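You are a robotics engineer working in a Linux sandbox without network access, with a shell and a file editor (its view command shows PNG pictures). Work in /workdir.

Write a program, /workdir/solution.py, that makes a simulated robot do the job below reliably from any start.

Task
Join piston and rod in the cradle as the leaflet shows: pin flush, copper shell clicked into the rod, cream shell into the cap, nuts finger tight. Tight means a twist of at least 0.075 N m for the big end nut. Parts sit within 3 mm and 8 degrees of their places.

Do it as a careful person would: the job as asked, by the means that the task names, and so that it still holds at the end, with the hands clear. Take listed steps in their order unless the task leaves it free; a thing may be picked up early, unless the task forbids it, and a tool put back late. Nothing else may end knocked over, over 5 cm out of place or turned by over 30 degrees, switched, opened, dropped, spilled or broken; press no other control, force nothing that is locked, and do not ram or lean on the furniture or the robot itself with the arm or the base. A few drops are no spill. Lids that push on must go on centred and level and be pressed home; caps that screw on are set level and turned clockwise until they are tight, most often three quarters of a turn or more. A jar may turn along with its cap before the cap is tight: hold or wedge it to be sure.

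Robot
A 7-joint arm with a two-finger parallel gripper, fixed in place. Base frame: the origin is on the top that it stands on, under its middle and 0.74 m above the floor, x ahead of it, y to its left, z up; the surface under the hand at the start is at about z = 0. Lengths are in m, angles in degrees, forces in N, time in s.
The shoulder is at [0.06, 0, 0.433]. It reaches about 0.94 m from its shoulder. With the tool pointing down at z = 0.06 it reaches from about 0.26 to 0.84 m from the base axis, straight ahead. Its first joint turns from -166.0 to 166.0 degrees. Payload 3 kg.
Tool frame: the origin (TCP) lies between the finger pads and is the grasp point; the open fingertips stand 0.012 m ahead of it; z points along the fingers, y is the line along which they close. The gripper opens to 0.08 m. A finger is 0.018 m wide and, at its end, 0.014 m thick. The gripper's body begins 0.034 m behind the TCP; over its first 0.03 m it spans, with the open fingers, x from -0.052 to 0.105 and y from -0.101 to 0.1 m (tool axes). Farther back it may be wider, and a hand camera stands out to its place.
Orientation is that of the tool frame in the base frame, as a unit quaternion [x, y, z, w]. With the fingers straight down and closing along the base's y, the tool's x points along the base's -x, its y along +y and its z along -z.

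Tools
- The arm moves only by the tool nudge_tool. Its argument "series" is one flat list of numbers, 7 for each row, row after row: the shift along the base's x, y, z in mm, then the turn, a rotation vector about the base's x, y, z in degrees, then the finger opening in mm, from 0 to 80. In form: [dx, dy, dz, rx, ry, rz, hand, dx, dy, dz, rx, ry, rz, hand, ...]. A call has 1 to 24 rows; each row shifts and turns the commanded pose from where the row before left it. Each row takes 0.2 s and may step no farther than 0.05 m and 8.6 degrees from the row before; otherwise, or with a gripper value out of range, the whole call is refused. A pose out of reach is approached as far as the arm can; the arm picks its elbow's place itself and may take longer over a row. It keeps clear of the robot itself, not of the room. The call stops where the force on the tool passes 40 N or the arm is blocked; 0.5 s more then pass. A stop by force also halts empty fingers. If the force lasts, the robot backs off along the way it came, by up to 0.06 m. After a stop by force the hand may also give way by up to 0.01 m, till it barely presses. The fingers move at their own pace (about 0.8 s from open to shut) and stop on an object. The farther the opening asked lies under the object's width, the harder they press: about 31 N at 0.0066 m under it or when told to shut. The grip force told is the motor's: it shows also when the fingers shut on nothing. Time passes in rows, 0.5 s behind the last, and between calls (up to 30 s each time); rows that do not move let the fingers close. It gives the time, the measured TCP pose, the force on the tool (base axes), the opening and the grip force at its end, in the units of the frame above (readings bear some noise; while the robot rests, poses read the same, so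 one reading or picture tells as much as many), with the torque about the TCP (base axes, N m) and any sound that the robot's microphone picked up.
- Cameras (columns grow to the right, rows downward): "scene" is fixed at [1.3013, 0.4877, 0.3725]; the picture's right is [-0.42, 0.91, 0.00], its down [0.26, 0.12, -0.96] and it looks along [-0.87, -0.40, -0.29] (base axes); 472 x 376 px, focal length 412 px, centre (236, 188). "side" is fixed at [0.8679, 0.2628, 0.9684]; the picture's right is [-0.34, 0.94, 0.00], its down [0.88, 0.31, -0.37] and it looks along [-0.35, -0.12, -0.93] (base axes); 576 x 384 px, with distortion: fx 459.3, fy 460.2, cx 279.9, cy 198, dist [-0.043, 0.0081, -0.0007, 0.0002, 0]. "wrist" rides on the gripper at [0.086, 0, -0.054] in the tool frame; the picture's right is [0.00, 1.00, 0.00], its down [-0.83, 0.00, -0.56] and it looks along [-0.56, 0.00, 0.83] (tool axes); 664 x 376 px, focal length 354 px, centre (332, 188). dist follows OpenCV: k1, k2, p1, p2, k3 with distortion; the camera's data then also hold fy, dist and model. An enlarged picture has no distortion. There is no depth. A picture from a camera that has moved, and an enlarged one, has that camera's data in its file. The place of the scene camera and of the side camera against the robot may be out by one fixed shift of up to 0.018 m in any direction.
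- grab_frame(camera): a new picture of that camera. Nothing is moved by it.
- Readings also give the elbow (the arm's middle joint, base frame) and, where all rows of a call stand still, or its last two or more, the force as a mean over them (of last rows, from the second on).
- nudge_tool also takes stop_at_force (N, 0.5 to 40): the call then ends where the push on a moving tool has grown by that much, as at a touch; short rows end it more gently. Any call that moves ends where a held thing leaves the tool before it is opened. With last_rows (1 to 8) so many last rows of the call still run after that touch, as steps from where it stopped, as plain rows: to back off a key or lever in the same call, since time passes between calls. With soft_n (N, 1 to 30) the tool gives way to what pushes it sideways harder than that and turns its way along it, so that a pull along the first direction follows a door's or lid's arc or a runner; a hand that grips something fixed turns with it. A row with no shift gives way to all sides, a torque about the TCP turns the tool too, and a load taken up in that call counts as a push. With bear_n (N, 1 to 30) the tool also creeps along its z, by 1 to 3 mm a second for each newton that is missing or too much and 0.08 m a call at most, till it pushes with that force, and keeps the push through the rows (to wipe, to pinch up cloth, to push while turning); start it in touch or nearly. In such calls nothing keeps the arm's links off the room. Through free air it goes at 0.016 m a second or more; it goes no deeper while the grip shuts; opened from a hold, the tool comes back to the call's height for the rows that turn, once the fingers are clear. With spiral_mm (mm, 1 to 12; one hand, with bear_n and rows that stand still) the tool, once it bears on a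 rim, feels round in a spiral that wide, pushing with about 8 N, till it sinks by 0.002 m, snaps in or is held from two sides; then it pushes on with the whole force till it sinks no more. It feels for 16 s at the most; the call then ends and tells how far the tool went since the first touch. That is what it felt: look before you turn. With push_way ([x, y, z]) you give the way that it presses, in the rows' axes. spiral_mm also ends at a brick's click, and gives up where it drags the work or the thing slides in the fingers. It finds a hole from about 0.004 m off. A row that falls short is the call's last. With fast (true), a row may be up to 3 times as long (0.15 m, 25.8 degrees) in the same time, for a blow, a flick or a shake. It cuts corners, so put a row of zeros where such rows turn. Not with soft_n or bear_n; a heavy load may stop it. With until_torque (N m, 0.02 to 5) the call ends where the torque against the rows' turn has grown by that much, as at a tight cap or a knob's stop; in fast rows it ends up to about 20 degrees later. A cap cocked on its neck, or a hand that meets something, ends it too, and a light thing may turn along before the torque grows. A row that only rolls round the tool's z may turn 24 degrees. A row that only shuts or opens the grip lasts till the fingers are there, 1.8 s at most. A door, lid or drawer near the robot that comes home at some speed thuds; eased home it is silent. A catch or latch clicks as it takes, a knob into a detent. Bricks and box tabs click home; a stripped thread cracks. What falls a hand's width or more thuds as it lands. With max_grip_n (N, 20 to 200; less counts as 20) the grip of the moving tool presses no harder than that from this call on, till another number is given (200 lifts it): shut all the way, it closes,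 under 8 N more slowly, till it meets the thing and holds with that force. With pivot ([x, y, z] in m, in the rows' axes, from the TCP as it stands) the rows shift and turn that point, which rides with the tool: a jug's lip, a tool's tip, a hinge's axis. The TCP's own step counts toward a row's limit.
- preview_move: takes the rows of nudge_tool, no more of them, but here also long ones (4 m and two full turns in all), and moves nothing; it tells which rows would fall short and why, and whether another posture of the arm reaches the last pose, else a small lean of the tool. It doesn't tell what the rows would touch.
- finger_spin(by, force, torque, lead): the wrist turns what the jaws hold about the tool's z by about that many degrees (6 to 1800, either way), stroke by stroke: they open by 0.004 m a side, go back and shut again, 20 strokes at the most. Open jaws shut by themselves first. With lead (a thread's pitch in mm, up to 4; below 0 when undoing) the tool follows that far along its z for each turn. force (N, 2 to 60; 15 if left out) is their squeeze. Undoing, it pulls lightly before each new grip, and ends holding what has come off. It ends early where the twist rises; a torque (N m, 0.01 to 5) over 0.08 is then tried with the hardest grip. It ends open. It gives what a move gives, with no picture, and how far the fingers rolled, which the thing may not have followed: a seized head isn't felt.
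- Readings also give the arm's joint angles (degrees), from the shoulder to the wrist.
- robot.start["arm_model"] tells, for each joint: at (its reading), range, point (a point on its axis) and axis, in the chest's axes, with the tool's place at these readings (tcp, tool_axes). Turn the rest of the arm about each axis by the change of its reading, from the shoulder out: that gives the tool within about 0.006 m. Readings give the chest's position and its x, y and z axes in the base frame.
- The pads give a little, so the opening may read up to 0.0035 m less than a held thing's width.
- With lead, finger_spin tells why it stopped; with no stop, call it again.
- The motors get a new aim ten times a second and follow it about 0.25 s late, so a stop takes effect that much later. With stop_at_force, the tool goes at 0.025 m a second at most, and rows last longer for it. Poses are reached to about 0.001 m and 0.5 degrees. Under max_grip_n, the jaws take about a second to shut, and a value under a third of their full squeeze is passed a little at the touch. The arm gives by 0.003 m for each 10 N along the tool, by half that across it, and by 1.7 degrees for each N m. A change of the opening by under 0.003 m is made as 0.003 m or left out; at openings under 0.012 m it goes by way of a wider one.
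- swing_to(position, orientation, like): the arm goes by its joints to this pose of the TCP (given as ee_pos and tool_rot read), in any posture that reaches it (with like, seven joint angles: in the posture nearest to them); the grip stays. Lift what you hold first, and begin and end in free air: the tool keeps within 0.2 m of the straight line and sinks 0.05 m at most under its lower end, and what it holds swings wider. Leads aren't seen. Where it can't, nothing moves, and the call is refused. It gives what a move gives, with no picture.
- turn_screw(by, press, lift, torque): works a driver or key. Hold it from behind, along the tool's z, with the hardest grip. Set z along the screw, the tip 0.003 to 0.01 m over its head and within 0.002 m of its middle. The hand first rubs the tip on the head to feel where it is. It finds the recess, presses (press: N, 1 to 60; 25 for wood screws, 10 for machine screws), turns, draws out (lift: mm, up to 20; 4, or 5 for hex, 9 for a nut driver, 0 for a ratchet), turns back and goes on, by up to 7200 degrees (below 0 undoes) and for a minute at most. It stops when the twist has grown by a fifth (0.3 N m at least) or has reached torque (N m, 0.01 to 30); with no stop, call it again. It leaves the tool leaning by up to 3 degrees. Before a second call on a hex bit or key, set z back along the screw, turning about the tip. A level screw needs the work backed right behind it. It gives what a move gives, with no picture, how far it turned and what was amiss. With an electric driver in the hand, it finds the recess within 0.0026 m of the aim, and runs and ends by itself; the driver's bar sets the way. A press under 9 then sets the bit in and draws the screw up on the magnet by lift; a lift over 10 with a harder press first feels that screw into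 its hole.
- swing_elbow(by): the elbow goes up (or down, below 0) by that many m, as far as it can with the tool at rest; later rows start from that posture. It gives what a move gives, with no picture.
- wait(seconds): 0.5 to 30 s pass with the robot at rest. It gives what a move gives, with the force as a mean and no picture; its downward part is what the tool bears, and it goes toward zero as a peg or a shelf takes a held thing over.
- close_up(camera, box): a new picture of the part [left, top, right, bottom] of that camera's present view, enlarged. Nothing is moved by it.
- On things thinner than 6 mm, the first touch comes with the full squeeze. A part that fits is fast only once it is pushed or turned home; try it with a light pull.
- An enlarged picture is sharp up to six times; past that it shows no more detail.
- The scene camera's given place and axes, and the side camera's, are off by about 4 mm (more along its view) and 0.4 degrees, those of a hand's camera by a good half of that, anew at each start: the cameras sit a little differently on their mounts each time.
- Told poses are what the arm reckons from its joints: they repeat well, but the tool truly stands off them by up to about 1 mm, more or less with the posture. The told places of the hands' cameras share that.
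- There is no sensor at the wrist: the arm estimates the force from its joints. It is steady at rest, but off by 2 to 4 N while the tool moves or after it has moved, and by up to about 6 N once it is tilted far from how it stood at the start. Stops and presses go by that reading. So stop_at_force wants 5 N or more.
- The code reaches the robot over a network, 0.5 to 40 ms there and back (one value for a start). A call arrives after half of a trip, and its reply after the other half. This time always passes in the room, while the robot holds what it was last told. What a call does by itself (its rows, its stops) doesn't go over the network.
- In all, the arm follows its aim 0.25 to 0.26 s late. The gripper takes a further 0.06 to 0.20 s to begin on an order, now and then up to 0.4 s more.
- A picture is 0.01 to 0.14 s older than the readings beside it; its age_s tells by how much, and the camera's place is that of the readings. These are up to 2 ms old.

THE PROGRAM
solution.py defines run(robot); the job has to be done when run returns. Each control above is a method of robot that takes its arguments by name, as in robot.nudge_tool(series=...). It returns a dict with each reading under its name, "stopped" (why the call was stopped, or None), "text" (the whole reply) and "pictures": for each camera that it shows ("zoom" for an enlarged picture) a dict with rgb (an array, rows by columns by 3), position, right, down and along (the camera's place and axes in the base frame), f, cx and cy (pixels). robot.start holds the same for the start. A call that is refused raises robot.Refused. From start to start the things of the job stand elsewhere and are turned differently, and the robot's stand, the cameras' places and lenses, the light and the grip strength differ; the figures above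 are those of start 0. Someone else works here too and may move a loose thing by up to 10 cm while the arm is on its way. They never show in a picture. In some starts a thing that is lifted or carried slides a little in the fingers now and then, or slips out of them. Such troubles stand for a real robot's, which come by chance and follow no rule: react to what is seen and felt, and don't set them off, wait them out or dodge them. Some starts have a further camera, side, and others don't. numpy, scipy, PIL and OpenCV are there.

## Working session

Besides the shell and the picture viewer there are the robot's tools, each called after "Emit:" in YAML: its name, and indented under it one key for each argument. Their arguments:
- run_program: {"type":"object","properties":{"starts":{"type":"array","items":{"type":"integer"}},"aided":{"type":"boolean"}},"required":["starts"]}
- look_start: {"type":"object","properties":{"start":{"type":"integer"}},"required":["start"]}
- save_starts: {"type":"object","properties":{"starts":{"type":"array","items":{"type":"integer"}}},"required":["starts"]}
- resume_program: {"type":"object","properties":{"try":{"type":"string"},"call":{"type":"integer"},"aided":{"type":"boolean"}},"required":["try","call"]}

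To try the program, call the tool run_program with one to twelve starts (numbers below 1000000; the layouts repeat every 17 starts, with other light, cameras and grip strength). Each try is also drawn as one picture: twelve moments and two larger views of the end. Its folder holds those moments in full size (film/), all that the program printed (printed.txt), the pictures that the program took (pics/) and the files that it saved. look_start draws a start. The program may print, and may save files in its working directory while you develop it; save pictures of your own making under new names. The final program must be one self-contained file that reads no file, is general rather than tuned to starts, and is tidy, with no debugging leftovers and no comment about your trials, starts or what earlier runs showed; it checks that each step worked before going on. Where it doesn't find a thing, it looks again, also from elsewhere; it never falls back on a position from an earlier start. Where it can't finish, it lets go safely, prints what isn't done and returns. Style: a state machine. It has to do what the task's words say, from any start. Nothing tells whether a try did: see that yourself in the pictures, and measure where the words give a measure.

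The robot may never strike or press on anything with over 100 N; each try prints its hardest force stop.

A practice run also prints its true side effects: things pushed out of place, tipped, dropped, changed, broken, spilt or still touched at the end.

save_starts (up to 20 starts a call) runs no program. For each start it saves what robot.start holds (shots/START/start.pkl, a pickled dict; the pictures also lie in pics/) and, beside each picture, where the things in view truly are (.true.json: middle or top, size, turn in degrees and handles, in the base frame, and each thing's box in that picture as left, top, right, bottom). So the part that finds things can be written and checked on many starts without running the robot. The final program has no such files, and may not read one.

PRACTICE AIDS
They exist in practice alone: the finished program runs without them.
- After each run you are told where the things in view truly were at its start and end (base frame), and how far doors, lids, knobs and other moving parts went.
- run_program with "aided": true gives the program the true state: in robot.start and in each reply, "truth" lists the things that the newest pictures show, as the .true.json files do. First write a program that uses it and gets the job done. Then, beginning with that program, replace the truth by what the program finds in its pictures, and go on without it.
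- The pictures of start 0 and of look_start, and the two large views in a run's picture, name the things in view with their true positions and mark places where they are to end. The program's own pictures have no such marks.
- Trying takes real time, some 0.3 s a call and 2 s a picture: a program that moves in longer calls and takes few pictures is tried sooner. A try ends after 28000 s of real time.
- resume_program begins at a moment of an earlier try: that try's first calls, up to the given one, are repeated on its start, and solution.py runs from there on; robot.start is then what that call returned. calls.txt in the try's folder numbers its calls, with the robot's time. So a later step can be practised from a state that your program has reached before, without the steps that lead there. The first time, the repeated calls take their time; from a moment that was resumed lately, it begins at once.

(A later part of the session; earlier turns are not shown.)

```bash
cd /workdir; cat src/h_steps.py
```

```text
# ------------------------------------------------------------------------------------- steps

def tilt_of(tool):
    """How far the fingers lean from straight down; below zero where the camera is then under the hand."""
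    return np.copysign(angle(tool[:3, 2], -EZ), tool[2, 0])


class Step:
    """One step of the leaflet: where a part belongs, how it gets there and how that is checked."""
    approach = ()               # the part's poses on its way in, relative to its seat
    retries = [(x * mm, y * mm) for mm in (0.8, 1.6) for x, y in [(1, 0), (-1, 0), (0, 1), (0, -1)]]    # mm aside
    removable = True            # whether a part that sits badly is taken out and fitted anew
    rests = None                # the part's rests, if this step wants another one than its first

    def __init__(self, job, part, hosts=()):
        self.arm, self.bench, self.sight, self.hand = job.arm, job.bench, job.sight, job.hand
        self.part, self.hosts = part, hosts

    def seats(self):
        """The poses in which the part is fitted."""
        raise NotImplementedError

    def suits(self, tool):
        """What it costs to hold the part with this pose of the tool in the seat's frame; None if it won't do."""
        return 0

    def choices(self):
        """The seats that the part may be brought to."""
        return self.seats()

    def plan(self):
        options = [(grasp, [seat @ stage @ twin for stage in self.approach], cost)
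                   for twin, grasp in product(self.part.twins, self.part.grasps)
                   if (cost := self.suits(twin @ grasp.tool)) is not None for seat in self.choices()]
        picks = self.hand.picks(self.part, list(dict.fromkeys(grasp for grasp, _, _ in options)))
        return next(self.hand.plans(self.part, picks, options, self.hosts), None)

    def measure_hosts(self):
        """Measure anew what the part goes onto: the cap lies loose, and the rod has play in its fork."""
        bench = self.bench
        if bench.cap in self.hosts:
            self.sight.measure(bench.cap)
        if bench.rod in self.hosts:
            seen = self.sight.examine(bench.rod, *StandRod.SIGHTING, [bench.fixture])
            if seen.agreement < 0.48:
                raise Setback('the rod is not where it was left')
            bench.rod.pose = seen.pose

    def prepare(self):
        """Measure what this step needs; returns the step that can be done now, with its plan."""
        self.measure_hosts()
        self.sight.measure(self.part)
        plan = self.plan()
        return (self, plan) if plan else LayDown(self, self.part, self.rests).prepare()

    def enter(self, hover, goal, slack, ahead=0.012):
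        """Take the held part from where it hovers into a fit, aiming anew until it goes in; returns the mm left."""
        hand, way = self.hand, unit((goal - hover)[:3, 3])
        across = np.delete(goal[:3, :3], np.abs(way @ goal[:3, :3]).argmax(), 1)
        for aside in [(0, 0), (0, 0), *self.retries]:
            hand.move(hover)
            hand.aim(self.hosts, ahead)
            if hand.cramped(goal, self.hosts) or apart(inverse(hand.hold), hand.plan.grasp.tool)[1] > 12:
                raise Setback(f'the {self.part.name} sits too crooked in the fingers')
            offset = across @ aside * MM
            hand.move(moved(hover, offset + way * 1.5 * MM))
            left = hand.push(moved(goal, offset))
            if left < slack:
                return left
        hand.move(hover)
        raise Setback(f'the {self.part.name} does not go in')

    def let_go(self, gap=8):
        self.hand.release(gap)
        self.part.engaged = True

    def convinced(self, seen):
        return seen.agreement > 0.45

    def inspect(self, *how):
        """Measure the part in its seat; returns its shift (mm) and turn (degrees) from there."""
        part = self.part
        part.pose = seat = self.seats()[0]
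        seen = self.sight.examine(part, *how, self.hosts)
        if not self.convinced(seen):
            raise Lost(part, 'is not in its place')
        part.pose = seen.pose
        error = inverse(seat) @ part.pose
        return error[:3, 3] / MM, Rotation.from_matrix(error[:3, :3]).as_rotvec(degrees=True)

    def require(self, condition, fault):
        if not condition:
            self.part.engaged &= not self.removable
            raise Setback(f'the {self.part.name} {fault}')

    def finish(self):
        self.part.fitted = True

    def join(self, host):
        """Count the part as a piece of its host from now on."""
        host.shape = host.shape.joined(self.part.shape, inverse(host.pose) @ self.seats()[0])
        self.part.pose, self.part.fitted = None, True


class SeatPiston(Step):
    approach = shift(y=-35, z=30), shift(z=13), shift()

    def seats(self):
        return [self.bench.cradle @ PISTON_SEAT]

    def suits(self, tool):
        return abs(tilt_of(tool) + 24) / 20 if tool[1, 2] > 0.1 and tilt_of(tool) > -50 else None

    def fit(self, plan):
        _, hover, seat = plan.path
        floor = seat @ shift(z=-0.7)
        if self.enter(hover, floor, 7) > 2.5:
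            self.hand.push(floor, force=9)
        self.let_go()
        self.hand.withdraw()

    def check(self):
        off, turned = self.inspect([(160, 210), range(-20, 201, 20), (45, 60)], spread(1.5, [2, 2, 4]),
                                   [shift(z=z) @ T for z in (0, 4) for T in wobbles(PISTON)])
        self.require(np.linalg.norm(off) < 2.2 and np.linalg.norm(turned) < 4, 'does not sit squarely in the cup')


class StandRod(Step):
    approach = (turn(x=ROD_LEAN) @ shift(y=-12, z=50) @ turn(x=3), turn(x=ROD_LEAN) @ shift(z=29) @ turn(x=3),
                turn(x=ROD_LEAN + 3), shift())
    retries = [(side * mm, 0) for mm in (0.6, 1.2, 1.8, *np.arange(0.3, 2.2, 0.15), 2.5, 3) for side in (1, -1)]
    SIGHTING = ([(210, 260), [*range(-40, 61, 20), *range(120, 221, 20)], (20, 35)], spread(1.5, 2),
                [turn(x, y, z) for x, y, z in product(range(-6, 7, 2), repeat=3)])

    def seats(self):
        return [pose(apply(self.bench.piston.pose, EZ * PIN_HEIGHT * MM), (self.bench.cradle @ ROD_SEAT)[:3, :3])]

    def suits(self, tool):
        return abs(abs(tilt_of(tool)) - 72) / 15 + 2 * (tilt_of(tool) < 0) if 55 < abs(tilt_of(tool)) < 95 else None

    def prepare(self):
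        """Lay the rod aside if it has fallen against the piston, and see that the piston has not been turned."""
        rod, piston, aside = self.part, self.bench.piston, LayDown(self, self.part)
        if rod.shape.boxes.gap(rod.pose, piston.shape.boxes.at(piston.pose))[0] < 10 and (plan := aside.plan()):
            return aside, plan
        piston.fitted = False
        SeatPiston(self, piston, [self.bench.fixture]).check()
        piston.fitted = True
        return super().prepare()

    def fit(self, plan):
        _, hover, upright, seat = plan.path
        self.enter(hover, upright, 2.5)
        axis = self.seats()[0][:3, 0]
        leaning = [pose(seat[:3, 3]) @ turn(*axis * a) @ pose(R=seat[:3, :3]) for a in (8, 6, 4, 2, 0.7)]
        self.hand.push(*leaning, force=8)
        if apart(self.part.pose, seat)[1] > 4:
            self.hand.move(upright, hover)
            raise Setback('the rod does not go into the fork')
        self.let_go()
        self.hand.withdraw()

    def check(self):
        off, turned = self.inspect(*self.SIGHTING)
        self.require(np.linalg.norm(off) < 2.8 and np.linalg.norm(turned) < 6, 'does not stand as it should')


class InsertPin(Step):
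    approach = shift(x=-75, z=15), shift(x=-58), shift(x=-27)
    removable = False
    ends = ()                   # the seats along whose x the fingertips have room to push

    def seats(self):
        return [self.bench.piston.pose @ shift(z=PIN_HEIGHT) @ twin for twin in HALF_TURNS]

    def choices(self):
        return self.ends

    def suits(self, tool):
        if tool[0, 3] < 0 < tool[0, 2] and -34 < tilt_of(tool) < -14:
            return abs(tilt_of(tool) + 20) / 10 + 4 * abs(tool[2, 1])

    def pushes(self, seat):
        """The paths on which the shut fingertips can push the pin along a seat's x, and their costs."""
        paths, costs = [], []
        for aside, tilt, roll in product((0, 20, -20, 40, -40), range(28, 81, 4), (0, 180)):
            tool = turn(y=180 - tilt) @ turn(z=roll)
            tips = apply(tool, fingertips(0).corners)
            nose = tips[tips[:, 0].argmax()] * [1, 0, 1]
            paths.append([seat @ turn(x=aside) @ shift(x=-PIN_LENGTH / 2 - back) @ pose(-nose) @ tool
                          for back in (50, 0)])
            costs.append((abs(tilt - 64) + abs(aside)) / 20)
        return paths, costs

    def prepare(self):
        efforts = [min(self.hand.costs(paths, [0] * len(paths), self.hosts, [self.part])[0] + costs)
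                   for paths, costs in map(self.pushes, self.seats())]
        self.ends = [seat for seat, effort in zip(self.seats(), efforts) if effort <= min(efforts) + 1.5]
        return super().prepare()

    def fit(self, plan):
        _, hover, inside = plan.path
        self.enter(hover, inside, 3, 0)
        self.let_go()
        self.hand.withdraw()
        self.push_home(6)

    def push_home(self, force):
        """Push with shut fingertips until they meet the piston's boss, which leaves the pin flush with it."""
        arm = self.arm
        seat = max(self.seats(), key=lambda seat: seat[:3, 0] @ (seat - self.part.pose)[:3, 3])
        along, proud = seat[:3, 0], apart(seat, self.part.pose)[0]
        start, home = self.hand.reach(*self.pushes(seat), 0, [self.part, *self.hosts])
        arm.glide(moved(home, -along * (proud + 5) * MM))
        arm.go(moved(home, along * 1 * MM), step=2.5, stop_at_force=force)
        arm.glide(start)
        arm.set_grip(60)

    def convinced(self, seen):
        return super().convinced(seen) and any(shows(view, PIN_HOLE, seen.pose @ end)
                                               for view, end in product(seen.views, HALF_TURNS))

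    def check(self):
        for pushes_left in (2, 1, 0):
            off, _ = self.inspect([(140, 190), (30, 45, 135, 150), (20, 35)], spread([3, 0.1, 0.1], 0.1),
                                  [shift(x=x) for x in range(-36, 37)])
            if abs(off[0]) < 1.8:
                return
            self.require(pushes_left, 'is not flush')
            self.push_home(11 - 2 * pushes_left)


class ClickShell(Step):
    approach = shift(z=45), shift(z=26), shift(z=2.5)
    SIGHTING = ([(140, 190), range(0, 360, 20), (40, 55)], spread(1.5, [5, 1, 1]),
                [shift(z=z) @ turn(x=a) for z in range(5) for a in range(-60, 61, 3)])
    SHALLOW = [grasp for a in range(-60, 61, 10) for grasp in      # the fingertips stay clear of the bowl
               fan(turn(x=a) @ shift(z=-21.5) @ ALONG_BORE, 19.6, [13.6], angles=[0])]

    def __init__(self, job, part, host, seat):
        super().__init__(job, part, [host])
        self.host, self.seat = host, seat

    def seats(self):
        seat = self.host.pose @ self.seat
        return [seat] if self.host.fitted or angle(seat[:3, 2], EZ) < 3 else []

    def prepare(self):
        self.arm.heard.clear()
        self.measure_hosts()
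        if any(np.linalg.norm(apply(seat, SHELL.middle) - self.part.middle) < 14 * MM for seat in self.seats()):
            self.inspect(*self.SIGHTING)
            return LayDown(self, self.part, grasps=self.SHALLOW).prepare()
        if self.seats():
            self.sight.measure(self.part)
            if plan := self.plan():
                return self, plan
        host_to_blame = not self.host.fitted and (not self.seats() or self.hand.picks(self.part, self.part.grasps))
        return LayDown(self, self.host if host_to_blame else self.part).prepare()

    def fit(self, plan):
        _, hover, above = plan.path
        self.enter(hover, above, 2.5)
        self.let_go(4)
        self.press(above @ shift(z=-2.5) @ plan.grasp.tool)

    def press(self, tool):
        """Press the shell home with the shut fingertips."""
        arm = self.arm
        arm.glide(tool @ shift(z=-14))
        arm.set_grip(0)
        if 'snap' not in arm.heard:
            arm.press(tool @ shift(z=4), 36)
        arm.glide(tool @ shift(z=-45))
        arm.set_grip(60)

    def check(self):
        for presses_left in (2, 1, 0):
            self.measure_hosts()
            if not self.seats():
                raise Lost(self.part, f'is no longer in the {self.host.name}')
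            off, turned = self.inspect(*self.SIGHTING)
            self.require(abs(off[0]) < 2.5 and np.abs(turned).max() < 7, 'lies askew')
            if ('snap' in self.arm.heard and abs(off[2]) < 2) or (not presses_left and abs(off[2]) < 0.5):
                return
            self.require(presses_left, 'does not click in')
            tools = [self.seats()[0] @ grasp.tool for grasp in self.part.grasps]
            self.press(self.hand.reach([[T @ shift(z=-45), T] for T in tools], 0, 0, [self.part, self.host])[-1])

    def finish(self):
        self.arm.heard.clear()
        self.join(self.host)


class FitCap(Step):
    approach = shift(z=62), shift(z=STUD_TOP - ROD_LENGTH + 4), shift()
    rests = [ON_FACE, UPRIGHT, UPSIDE_DOWN]

    def seats(self):
        return [self.bench.rod.pose @ shift(z=ROD_LENGTH)]

    def suits(self, tool):
        tilt = tilt_of(tool)
        return abs(tilt - 64) / 15 + 3 * (tilt < 0) if 0 < tilt < 85 or -50 < tilt < -30 else None

    def prepare(self):
        if 'pop' in self.arm.heard:
            self.part.shape, self.bench.cream.fitted = CAP, False
            raise Lost(self.bench.cream, 'has been knocked out of the cap')
        return super().prepare()

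    def fit(self, plan):
        _, hover, seat = plan.path
        self.enter(hover, seat @ shift(z=-0.5), 4)
        self.let_go()
        self.hand.withdraw()

    def check(self):
        off, turned = self.inspect([(150, 200), [*range(-40, 41, 20), *range(140, 221, 20)], (20, 35)], spread(1.5, 2),
                                   [shift(z=z) @ turn(x=a) for z in range(0, 25, 2) for a in range(-9, 10, 3)])
        self.require(np.linalg.norm(off) < 2 and np.linalg.norm(turned) < 4, 'does not sit down on the rod')

    def finish(self):
        self.join(self.bench.rod)


class RunNut(Step):
    approach = shift(z=35), shift(z=14), shift()
    removable = False
    START = 8.0                 # mm over its seat at which the nut meets the stud
    HIGH = 16.0                 # mm over the seat at which the tool can turn all round above the cap's back
    LOW = 14.0                  # mm over the seat at which it can turn by 30 degrees to either side of the bore
    TIGHT = 0.15                # N m

    def __init__(self, job, part, side):
        super().__init__(job, part, [job.bench.rod])
        self.side = side

    def seats(self):
        return [self.bench.rod.pose @ shift(y=self.side * STUD_Y, z=ROD_LENGTH + CAP_HEIGHT + NUT_HEIGHT / 2)]

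    def suits(self, tool):
        return 3 * abs(tool[1, 1]) if tool[2, 2] < -0.99 else None

    def fit(self, plan):
        self.enter(plan.path[1], moved(plan.path[2], self.seats()[0][:3, 2] * (self.START - 2) * MM), 2.9, 0.015)
        self.hand.part, self.part.engaged = None, True
        self.spin(1080)
        self.hand.withdraw(20)

    def spin(self, by):
        """Turn the nut by so many degrees; returns whether it came tight."""
        reply = self.arm.call('finger_spin', by=float(by), force=20, lead=PITCH, torque=self.TIGHT)
        self.arm.aim, self.arm.grip = self.arm.pose, self.arm.opening
        return 'torque' in (reply['stopped'] or '')

    def roll(self, T):
        """The angle, about the stud, from the rod's bore to the y of a frame."""
        x, y = (inverse(self.seats()[0]) @ T)[:2, 1]
        return np.degrees(np.arctan2(y, x))

    def tool(self, level, roll):
        return self.seats()[0] @ shift(z=level) @ turn(z=roll - 90) @ turn(y=180)

    def locate(self):
        """Measure the nut from where the hand is; returns its height and how far aside the tool has to aim."""
        part, seat = self.part, self.seats()[0]
        view = self.arm.picture(seat[:3, 3], 0.025)
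        strays = [seat @ shift(z=z) @ turn(z=a) for z in range(10) for a in range(0, 60, 10)]
        seen = self.sight.track(part, [view], strays, 2, spread([0.5, 0.5, 2], [2, 2, 10]), hosts=self.hosts)
        if seen.agreement < 0.45:
            raise Lost(part, 'is not on its stud')
        part.pose = seen.pose
        off = (inverse(seat) @ part.pose)[:3, 3]
        return off[2] / MM, self.arm.drift(view) + seat[:3, :2] @ off[:2]

    def straddle(self, level, aside):
        """Put the open fingers beside the flats that lie most nearly across the bore; returns their roll."""
        arm, flats = self.arm, (self.roll(self.part.pose) + 22) % 60 - 22
        now, least = self.roll(arm.pose), np.degrees(arm.q[6]) - 30         # leaves the wrist room for a stroke
        rolls = np.linspace(now, now + least + (flats - now - least) % 180, 4)
        path = [self.tool(max(level, self.HIGH) + 2, roll) for roll in rolls] + [self.tool(level, rolls[-1])]
        arm.glide(*[moved(T, aside) for T in path])
        return flats

    def run_down(self):
        """Turn the nut nearly down to its seat, with wide strokes above the cap's back."""
        for _ in range(5):
            height, aside = self.locate()
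            if height < 0.9:
                return
            drop = min(height - 0.4, 3 * PITCH)
            self.straddle(max(self.HIGH + drop, self.LOW + height), aside)
            self.spin(360 * drop / PITCH)

    def tighten(self):
        """Turn the nut with short strokes beside the cap's back, until it refuses to go on time after time."""
        refusals = 0
        height, aside = self.locate()
        for _ in range(26):
            self.require(height < 1.5, 'does not run down its stud')
            flats = self.straddle(self.LOW + max(height, 0), aside)
            stroke = min(flats + 30, 40)
            tight = self.spin(stroke)
            height, aside = self.locate()
            followed = (flats - self.roll(self.part.pose) + 10) % 60 - 10
            refusals = refusals + 1 if tight or followed < 0.4 * stroke else 0
            if refusals >= (2 if tight else 3) and height < 0.9:
                return
        raise Setback(f'the {self.part.name} does not come tight')

    def check(self):
        paths = [[self.tool(level, roll) for level in (45, 25)] for roll in (0, 180)]
        self.hand.reach(paths, 0, 21, [self.part, *self.hosts])
        self.run_down()
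        self.tighten()
        self.hand.withdraw()

    def finish(self):
        self.join(self.bench.rod)


class LayDown(Step):
    """Lays a part down in another place or attitude, from which a step can be done."""

    def __init__(self, step, part, rests=None, grasps=None):
        super().__init__(step, part)
        self.step, self.rests, self.grasps = step, rests or part.rests, grasps

    def prepare(self):
        plan = self.plan()
        self.require(plan, 'cannot be got at')
        return self, plan

    def holds(self, picks, rest):
        """The best ways (cost, grasp, attitude, rest) to hold the part over level ground in or near a rest."""
        part, ways = self.part, []
        about = pose(part.shape.middle)
        for up in np.unique(np.round([(rest @ twin)[2, :3] for twin in part.twins], 4) + 0, axis=0):
            lying = aligning(up, EZ)
            for grasp, lean in product(picks, (0, 5, -5, 10, -10, 15, -15, 20, -20)):
                attitude = lying @ about @ turn(*grasp.tool[:3, 1] * lean) @ inverse(about)
                tool = moved(attitude, -EZ * apply(attitude, part.shape.corners)[:, 2].min()) @ grasp.tool
                if tool[2, 2] < -0.4:
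                    room = (HAND + WRIST).gap(tool, LEVEL)[0] - 2
                    if room > 1 and fingers(grasp.opening).gap(tool, LEVEL)[0] > -1:
                        cost = picks[grasp][0] + abs(lean) / 5 + 3 * np.exp(-room / 4)
                        ways.append((cost, grasp, attitude, lying, lean))
        return sorted(ways, key=lambda way: way[0])[:6]

    def ways(self, picks, rest):
        """Plans that lay the part in a rest, the cheap ones first and each with another outcome."""
        part, bench, options, places, outcomes = self.part, self.bench, [], {}, set()
        choices = product(self.holds(picks, rest), bench.free_spots(part), range(0, 360, 30))
        for (_, grasp, attitude, lying, lean), (cost, spot), yaw in choices:
            frame = pose(spot) @ turn(z=yaw) @ pose(-apply(lying, part.shape.middle))
            low = bench.rested(part.shape, frame @ attitude)
            path = [moved(low, EZ * 0.04), low]
            places[id(path)] = bench.rested(part.shape, frame @ lying)
            options.append((grasp, path, cost + abs(lean) / 5))
        for plan in self.hand.plans(part, picks, options):
            plan.outcome = places[id(plan.path)]
            if (outcome := plan.outcome.round(3).tobytes()) not in outcomes:
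                outcomes.add(outcome)
                yield plan

    def prospect(self, place):
        """What the step would cost with the part in some place."""
        with self.bench.supposing({self.part: place}):
            plan = self.step.plan()
        return plan.cost if plan else np.inf

    def far_prospect(self, place):
        """What it would cost to take the part from some place and lay it in the rest that the step wants."""
        part = self.part
        with self.bench.supposing({part: place}):
            holds = self.holds(self.hand.picks(part, part.grasps + part.other_grasps), self.rests[0])
        return holds[0][0] if holds else np.inf

    def plan(self):
        """A way to where the step can be done; else to where it can after one more; else any way."""
        picks = self.hand.picks(self.part, self.grasps) if self.grasps else self.hand.any_picks(self.part)
        for prospect, rest in product([self.prospect, self.far_prospect, lambda place: 0], self.rests):
            rated = ((plan.cost + prospect(plan.outcome), plan) for plan in islice(self.ways(picks, rest), 40))
            if hopeful := list(islice(((cost, plan) for cost, plan in rated if np.isfinite(cost)), 5)):
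                return min(hopeful, key=lambda pair: pair[0])[1]

    def fit(self, plan):
        low = self.hand.landing(plan.path[-1], plan.tools[-1])
        self.hand.move(moved(low, EZ * 8 * MM))
        self.hand.set_down(low)
        self.part.pose = plan.outcome

    def check(self):
        self.sight.measure(self.part)

    def finish(self):
        """Laying a part down completes no step."""


class Clear(LayDown):
    """Moves a part in good time from a place where the standing rod would shut it off."""

    def assembly(self):
        bench, rod = self.bench, self.bench.cradle @ ROD_SEAT
        return {bench.piston: bench.cradle @ PISTON_SEAT, bench.rod: rod, bench.cap: rod @ shift(z=ROD_LENGTH)}

    def needed(self):
        with self.bench.supposing({**self.assembly(), self.part: moved(self.part.pose, -0.7 * MM * EZ)}):
            later = cheapest(self.hand.any_picks(self.part))
        return later > 3 and later > cheapest(self.hand.any_picks(self.part)) + 1

    def prepare(self):
        self.sight.measure(self.part)
        return super().prepare()

    def prospect(self, place):
        with self.bench.supposing({**self.assembly(), self.part: place}):
            return cheapest(self.hand.picks(self.part, self.part.grasps))
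```

```bash
cd /workdir; cat src/g_hand.py src/i_job.py
```

```text
# ---------------------------------------------------------------------------------- handling

@dataclass
class Plan:
    cost: float
    grasp: Grasp
    pick_posture: np.ndarray
    path: list                  # poses of the part, from free air to where it is let go
    place_posture: np.ndarray
    tools: list                 # the tool's poses where it takes the part and where it lets go
    outcome: np.ndarray = None  # where a part that is only laid down will come to rest


def cheapest(picks):
    return min((cost for cost, _ in picks.values()), default=np.inf)


class Hand:
    """Picks parts up, carries them and lets them go."""
    STANDOFF = shift(z=-42)
    MAKESHIFTS = ([(10, 0, 0, 0)], [(0, 0, 16, 0), (0, 0, 0, 5)], [(0, 0, 32, 0)],
                  [(0, 0, a, 5) for a in (16, -16, 32, -32)])       # the pads' skew, and their shift aside in mm

    def __init__(self, arm, bench, sight):
        self.arm, self.bench, self.sight = arm, bench, sight
        self.part = None
        self.plan = None
        self.hold = None        # the held part's pose in the tool's frame
        self.origin = None      # where the held part was taken from
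        self.regrets = []       # poses of the tool in plans that failed

    def room(self, tools, opening, touched, without=()):
        """The room (mm) that the hand has at each pose; the fingers may meet the touched parts."""
        bench, tools = self.bench, np.reshape(tools, (-1, 4, 4))
        room = (HAND + WRIST).gap(tools, bench.obstacles(*without)) - 2
        free = room > 0
        tips, things = fingers(opening), bench.things(*touched, *without) + CHOCKS.at(bench.board)
        grazing = np.interp(tips.gap(tools[free], bench.supports()), [-1, -0.1, 0], [0, 3, 30])
        room[free] = np.min([room[free], 2 * tips.gap(tools[free], things) - 2, grazing], 0)
        return room

    def costs(self, paths, openings, touched, without=()):
        """What it costs to take the tool along each path, and the posture at each path's beginning."""
        if not len(paths):
            return np.zeros(0), np.zeros((0, 7))
        paths, openings = np.array(paths), np.array(openings)
        room, costs, postures = np.full(len(paths), 30.0), np.full(len(paths), np.inf), np.zeros((len(paths), 7))
        for stage, opening in product(range(paths.shape[1])[::-1], set(openings)):
            live = (room > 0) & (openings == opening)
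            room[live] = np.minimum(room[live], self.room(paths[live, stage], opening, touched, without))
        live = room > 0
        if live.any():
            arm, obstacles = self.arm.kinematics, self.bench.obstacles(*without)
            q, strain = arm.postures(paths[live, -1], obstacles)
            for stage in range(paths.shape[1] - 1)[::-1]:
                q, reached = arm.solve(paths[live, stage], q, ease=0.02)
                strain = np.where(reached, np.maximum(strain, arm.strain(q)), np.inf)
            costs[live], postures[live] = strain + 3 * np.exp(-room[live] / 4), q
        for T in self.regrets:
            unlike = (paths[:, -1, :3] - T[:3]) / [0.4, 0.4, 0.4, 0.02]
            costs += 3 * np.exp(-(unlike ** 2).sum((1, 2)))
        return costs, postures

    def picks(self, part, grasps):
        """The grasps by which a part can be taken from where it lies, each with its cost and posture."""
        stages = np.array([self.STANDOFF, shift(z=-20), shift()])
        paths = [part.pose @ grasp.taking @ stages for grasp in grasps]
        costs, postures = self.costs(paths, [grasp.opening for grasp in grasps], [part])
        return {grasp: (cost + grasp.cost, q) for grasp, cost, q in zip(grasps, costs, postures) if np.isfinite(cost)}

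    def any_picks(self, part):
        """All picks of a part; where it is hard to get at, those with the pads askew or to one side as well."""
        grasps = part.grasps + part.other_grasps
        picks = self.picks(part, grasps)
        for more, makeshifts in enumerate(self.MAKESHIFTS, 1):
            if cheapest(picks) > 2.5 + more:
                odd = [Grasp(grasp.tool @ shift(x=side * aside), grasp.width, grasp.cost + more, side * np.array(skew))
                       for grasp, (*skew, aside), side in product(grasps, makeshifts, (1, -1)) if grasp.width < 65]
                picks.update(self.picks(part, odd))
        return picks

    def plans(self, part, picks, options, hosts=(), batch=150):
        """Those of the options (grasp, path of the part, cost) that the arm can carry out, the cheap ones first."""
        options = sorted(((cost + picks[grasp][0], grasp, path) for grasp, path, cost in options if grasp in picks),
                         key=lambda option: option[0])
        for first in range(0, len(options), batch):
            some = options[first:first + batch]
            tools = np.array([np.array(path) @ grasp.tool for _, grasp, path in some])
            tools = np.insert(tools, -1, tools[:, -1] @ self.STANDOFF, 1)       # the hand also has to get away
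            costs, postures = self.costs(tools, [grasp.opening for _, grasp, _ in some], hosts, [part])
            ways = np.stack([[picks[grasp][1] for _, grasp, _ in some], postures], 1)
            costs += 0.05 * np.abs(ways[:, 1] - ways[:, 0]).sum(1)
            costs += 25 * self.arm.kinematics.exposure(ways, self.bench.peril)
            plans = [Plan(cost + more, grasp, first, path, last, [part.pose @ grasp.taking, path[-1] @ grasp.tool])
                     for (cost, grasp, path), more, (first, last) in zip(some, costs, ways) if np.isfinite(more)]
            yield from sorted(plans, key=lambda plan: plan.cost)

    def pick(self, part, plan):
        """Take a part by the plan's grasp, after a last look that it is still there, and lift it."""
        arm, grasp = self.arm, plan.grasp
        arm.travel(part.pose @ grasp.taking @ self.STANDOFF, plan.pick_posture, self.bench.obstacles())
        arm.set_grip(grasp.opening)
        view = arm.picture(part.middle, part.shape.radius + 0.01)
        seen = self.sight.track(part, [view], [part.pose], 3, spread(0.7, 0.7), reach=1, sway=0)
        if seen.agreement < 0.45:
            raise Lost(part, 'has been moved')
        self.origin = moved(part.pose, apply(seen.pose, part.shape.middle) - part.middle + arm.drift(view))
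        tool = self.origin @ grasp.taking
        arm.glide(tool @ shift(z=-28))
        if not arm.go(tool, step=2.5, stop_at_force=7) and apart(arm.pose, tool)[0] > 3.5:
            arm.glide(tool @ self.STANDOFF)
            raise Setback(f'the fingers met something on their way to the {part.name}')
        arm.set_grip(0)
        if not -5 < arm.opening - grasp.width < 2.5:
            arm.set_grip(grasp.opening)
            self.withdraw()
            raise Setback(f'the fingers did not get the {part.name}')
        self.part, self.plan, self.hold = part, plan, inverse(arm.pose) @ tool @ inverse(grasp.tool)
        self.hold[1, 3] = inverse(grasp.tool)[1, 3]
        self.feel()
        self.lift()

    def lift(self):
        """Raise the held part straight up until it is free, and then draw it a little back as well."""
        part, away = self.part, (18 * EZ - 12 * self.arm.pose[:3, 2]) * MM
        ways = [[moved(part.pose, rise * MM * EZ + share * away) for share in (0, 0.5, 1)] for rise in (12, 24, 36, 48)]
        gaps = [part.shape.boxes.gap(way, self.bench.things(part)).min() for way in ways]
        self.move(*ways[np.argmax(np.greater(gaps, 2))][::2])

    def feel(self):
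        """Make sure that the fingers still hold the part, and keep track of where it is."""
        part = self.part
        part.pose = self.arm.pose @ self.hold
        if self.arm.opening < self.plan.grasp.width - 5:
            self.part = None
            raise Lost(part, 'has slipped out of the fingers')

    def move(self, *path, **options):
        """Take the held part straight through free air."""
        try:
            self.arm.glide(*[T @ inverse(self.hold) for T in path], **options)
        finally:
            self.feel()

    def push(self, *path, force=6):
        """Take the held part along a path on which it may meet something; returns the mm left to its end."""
        self.arm.go(*[T @ inverse(self.hold) for T in path], step=2.5, stop_at_force=force)
        self.feel()
        return apart(self.part.pose, path[-1])[0]

    def carry(self, place, posture):
        """Take the held part to a place in free air."""
        bench, load = self.bench, self.part.shape.boxes.at(self.hold)
        try:
            self.arm.travel(place @ inverse(self.hold), posture, bench.obstacles(self.part), load, bench.peril)
        finally:
            self.feel()

    def aim(self, hosts=(), ahead=0.0):
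        """Measure how the part sits in the fingers, in one picture with the things that it is to meet."""
        arm, part = self.arm, self.part
        self.feel()
        view = arm.picture(part.middle, part.shape.radius + 0.008 + ahead)
        grip, ray = inverse(self.hold), unit(part.middle - view.eye) * MM
        strays = [moved(arm.pose @ turn(y=a) @ self.hold, ray * k) for a in range(-21, 22, 3) for k in range(-6, 7, 3)]
        doubt = spread([1.5, 0.4, 1.5], [0.5, 3, 0.5])
        seen = self.sight.track(part, [view], strays, 10, doubt, hosts=hosts, about=grip)
        if seen.agreement < 0.4:
            raise Setback(f'the {part.name} has shifted in the fingers')
        self.hold = inverse(arm.pose) @ seen.pose
        self.feel()

    def cramped(self, place, hosts=()):
        """Whether the hand would hit something with the held part in a place."""
        return self.room(place @ inverse(self.hold), self.plan.grasp.opening, hosts, [self.part])[0] <= -3

    def landing(self, place, tool):
        """A place for the held part or, if it sits too crooked for that, where it comes with the tool as planned."""
        if not self.cramped(place):
            return place
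        return max(tool @ self.hold, self.bench.rested(self.part.shape, tool @ self.hold), key=lambda T: T[2, 3])

    def set_down(self, place):
        """Lower the held part onto the bench and let it go."""
        self.push(moved(place, -EZ * 0.3 * MM), force=5)
        self.release(10)
        self.withdraw()

    def put_back(self):
        """Lay the held part down where it came from or, if there is no way there, right under the hand."""
        place = self.landing(self.origin, self.plan.tools[0])
        try:
            self.carry(moved(place, EZ * 0.03), self.plan.pick_posture)
        except Unreachable:
            place = self.bench.rested(self.part.shape, self.part.pose)
        self.set_down(place)

    def back_off(self):
        """Draw the empty hand back and up from among the things, feeling its way."""
        arm, back = self.arm, self.arm.pose @ shift(z=-25)
        if arm.pose[2, 3] < 0.3:
            arm.set_grip(arm.opening + 6)
            arm.go(back, step=5, stop_at_force=8)
            arm.go(moved(arm.aim, EZ * 0.06), step=5, stop_at_force=8)

    def release(self, gap):
        self.arm.set_grip(self.plan.grasp.width + gap)
        self.part = None

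    def withdraw(self, distance=40):
        self.arm.glide(self.arm.aim @ shift(z=-distance))

    def reach(self, paths, costs, opening, touched):
        """Bring the empty fingers to the beginning of the cheapest of some paths of the tool; returns that path."""
        more, postures = self.costs(paths, [opening] * len(paths), touched)
        best = np.argmin(more + costs + 0.1 * np.abs(postures - self.arm.q).sum(1))
        if not np.isfinite(more[best]):
            raise Setback(f'the fingers cannot get at the {touched[0].name}')
        self.arm.travel(paths[best][0], postures[best], self.bench.obstacles())
        self.arm.set_grip(opening)
        return paths[best]


# ------------------------------------------------------------------------------ state machine

class Job:
    """The states of the job; each does its work and returns the next one."""
    PATIENCE = 12               # rounds that one step of the leaflet may take

    def __init__(self, robot):
        self.arm, self.bench = Arm(robot), Bench()
        self.sight = Sight(self.arm, self.bench)
        self.hand = Hand(self.arm, self.bench, self.sight)
        bench = self.bench
        self.steps = [SeatPiston(self, bench.piston, [bench.fixture]),
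                      StandRod(self, bench.rod, [bench.piston, bench.fixture]),
                      InsertPin(self, bench.pin, [bench.piston, bench.rod]),
                      ClickShell(self, bench.copper, bench.rod, shift(z=ROD_LENGTH)),
                      ClickShell(self, bench.cream, bench.cap, turn(y=180)),
                      FitCap(self, bench.cap, [bench.rod]),
                      RunNut(self, bench.nuts[0], 1),
                      RunNut(self, bench.nuts[1], -1)]
        self.precautions = [Clear(step, step.part) for step in self.steps[2:]]
        self.task = self.plan = None
        self.fall = None        # a loose part that has just been lost, and its last pose
        self.oriented = False
        self.rounds = Counter()

    def run(self):
        state = self.orient
        while state:
            try:
                state = state()
            except Lost as loss:
                print(f'Setback: {loss}.')
                self.fall = None if loss.part.engaged else (loss.part, loss.part.pose)
                loss.part.pose, loss.part.engaged = None, False
                state = self.recover
            except Setback as setback:
                print(f'Setback: {setback}.')
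                self.hand.regrets += self.plan.tools if self.plan else []
                state = self.recover

    def undone(self):
        return [step for step in self.steps if not step.part.fitted]

    def orient(self):
        self.sight.find_cradle()
        self.sight.calibrate()
        self.oriented = True
        return self.choose

    def choose(self):
        self.plan = None
        if not self.undone():
            return self.review
        self.task = step = self.undone()[0]
        if self.fall:
            return self.trace_fall
        if self.bench.missing():
            return self.search
        if step.part is self.bench.rod and self.precautions:
            return self.make_room
        self.rounds[step] += 1
        if self.rounds[step] > self.PATIENCE:
            return self.leave
        if step.part.engaged:
            return self.check
        self.task, self.plan = step.prepare()
        return self.fetch

    def trace_fall(self):
        fall, self.fall = self.fall, None
        with suppress(Unreachable):
            self.sight.find_leaflet()
        self.sight.search_perches(*fall)
        return self.choose

    def search(self):
        """Find the missing parts; one that shows nowhere on the bench may have dropped into its seat."""
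        if self.sight.survey():
            return self.choose
        step, missing = self.task, self.bench.missing()
        print(f'Setback: the {missing[0].name} is nowhere to be seen.')
        self.rounds['vain searches'] += 1
        if self.rounds['vain searches'] > 2:
            return self.leave
        if missing == [step.part] and step.seats():
            step.part.pose, step.part.engaged = step.seats()[0], True
            return self.check
        return self.search

    def make_room(self):
        precaution = self.precautions[0]
        self.rounds[precaution] += 1
        if self.rounds[precaution] > 3 or not precaution.needed():
            self.precautions.remove(precaution)
            return self.choose
        self.task, self.plan = precaution.prepare()
        return self.fetch

    def fetch(self):
        self.hand.pick(self.task.part, self.plan)
        self.hand.carry(self.plan.path[0], self.plan.place_posture)
        self.hand.aim()
        return self.fit

    def fit(self):
        self.task.fit(self.plan)
        return self.check

    def check(self):
        self.task.check()
        self.task.finish()
        return self.choose

    def review(self):
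        """Make sure that the later steps have not undone the first ones."""
        for step in self.steps[:3]:
            try:
                step.check()
            except Setback as setback:
                print(f'In doubt: {setback}.')
        return self.leave

    def recover(self):
        self.plan = None
        self.rounds['setbacks'] += 1
        if self.rounds['setbacks'] > 3 * self.PATIENCE:
            return self.leave
        if self.hand.part:
            self.hand.put_back()
        self.hand.back_off()
        if not self.oriented:
            return self.orient
        with suppress(Unreachable):
            self.sight.follow_cradle()
        return self.choose

    def leave(self):
        with suppress(Setback):
            if self.hand.part:
                self.hand.put_back()
        with suppress(Setback):
            if self.oriented:
                self.sight.retire()
        undone = ', '.join(step.part.name for step in self.undone())
        print(f'Not fitted: {undone}.' if undone else 'Piston and rod are joined.')


def run(robot):
    Job(robot).run()
```

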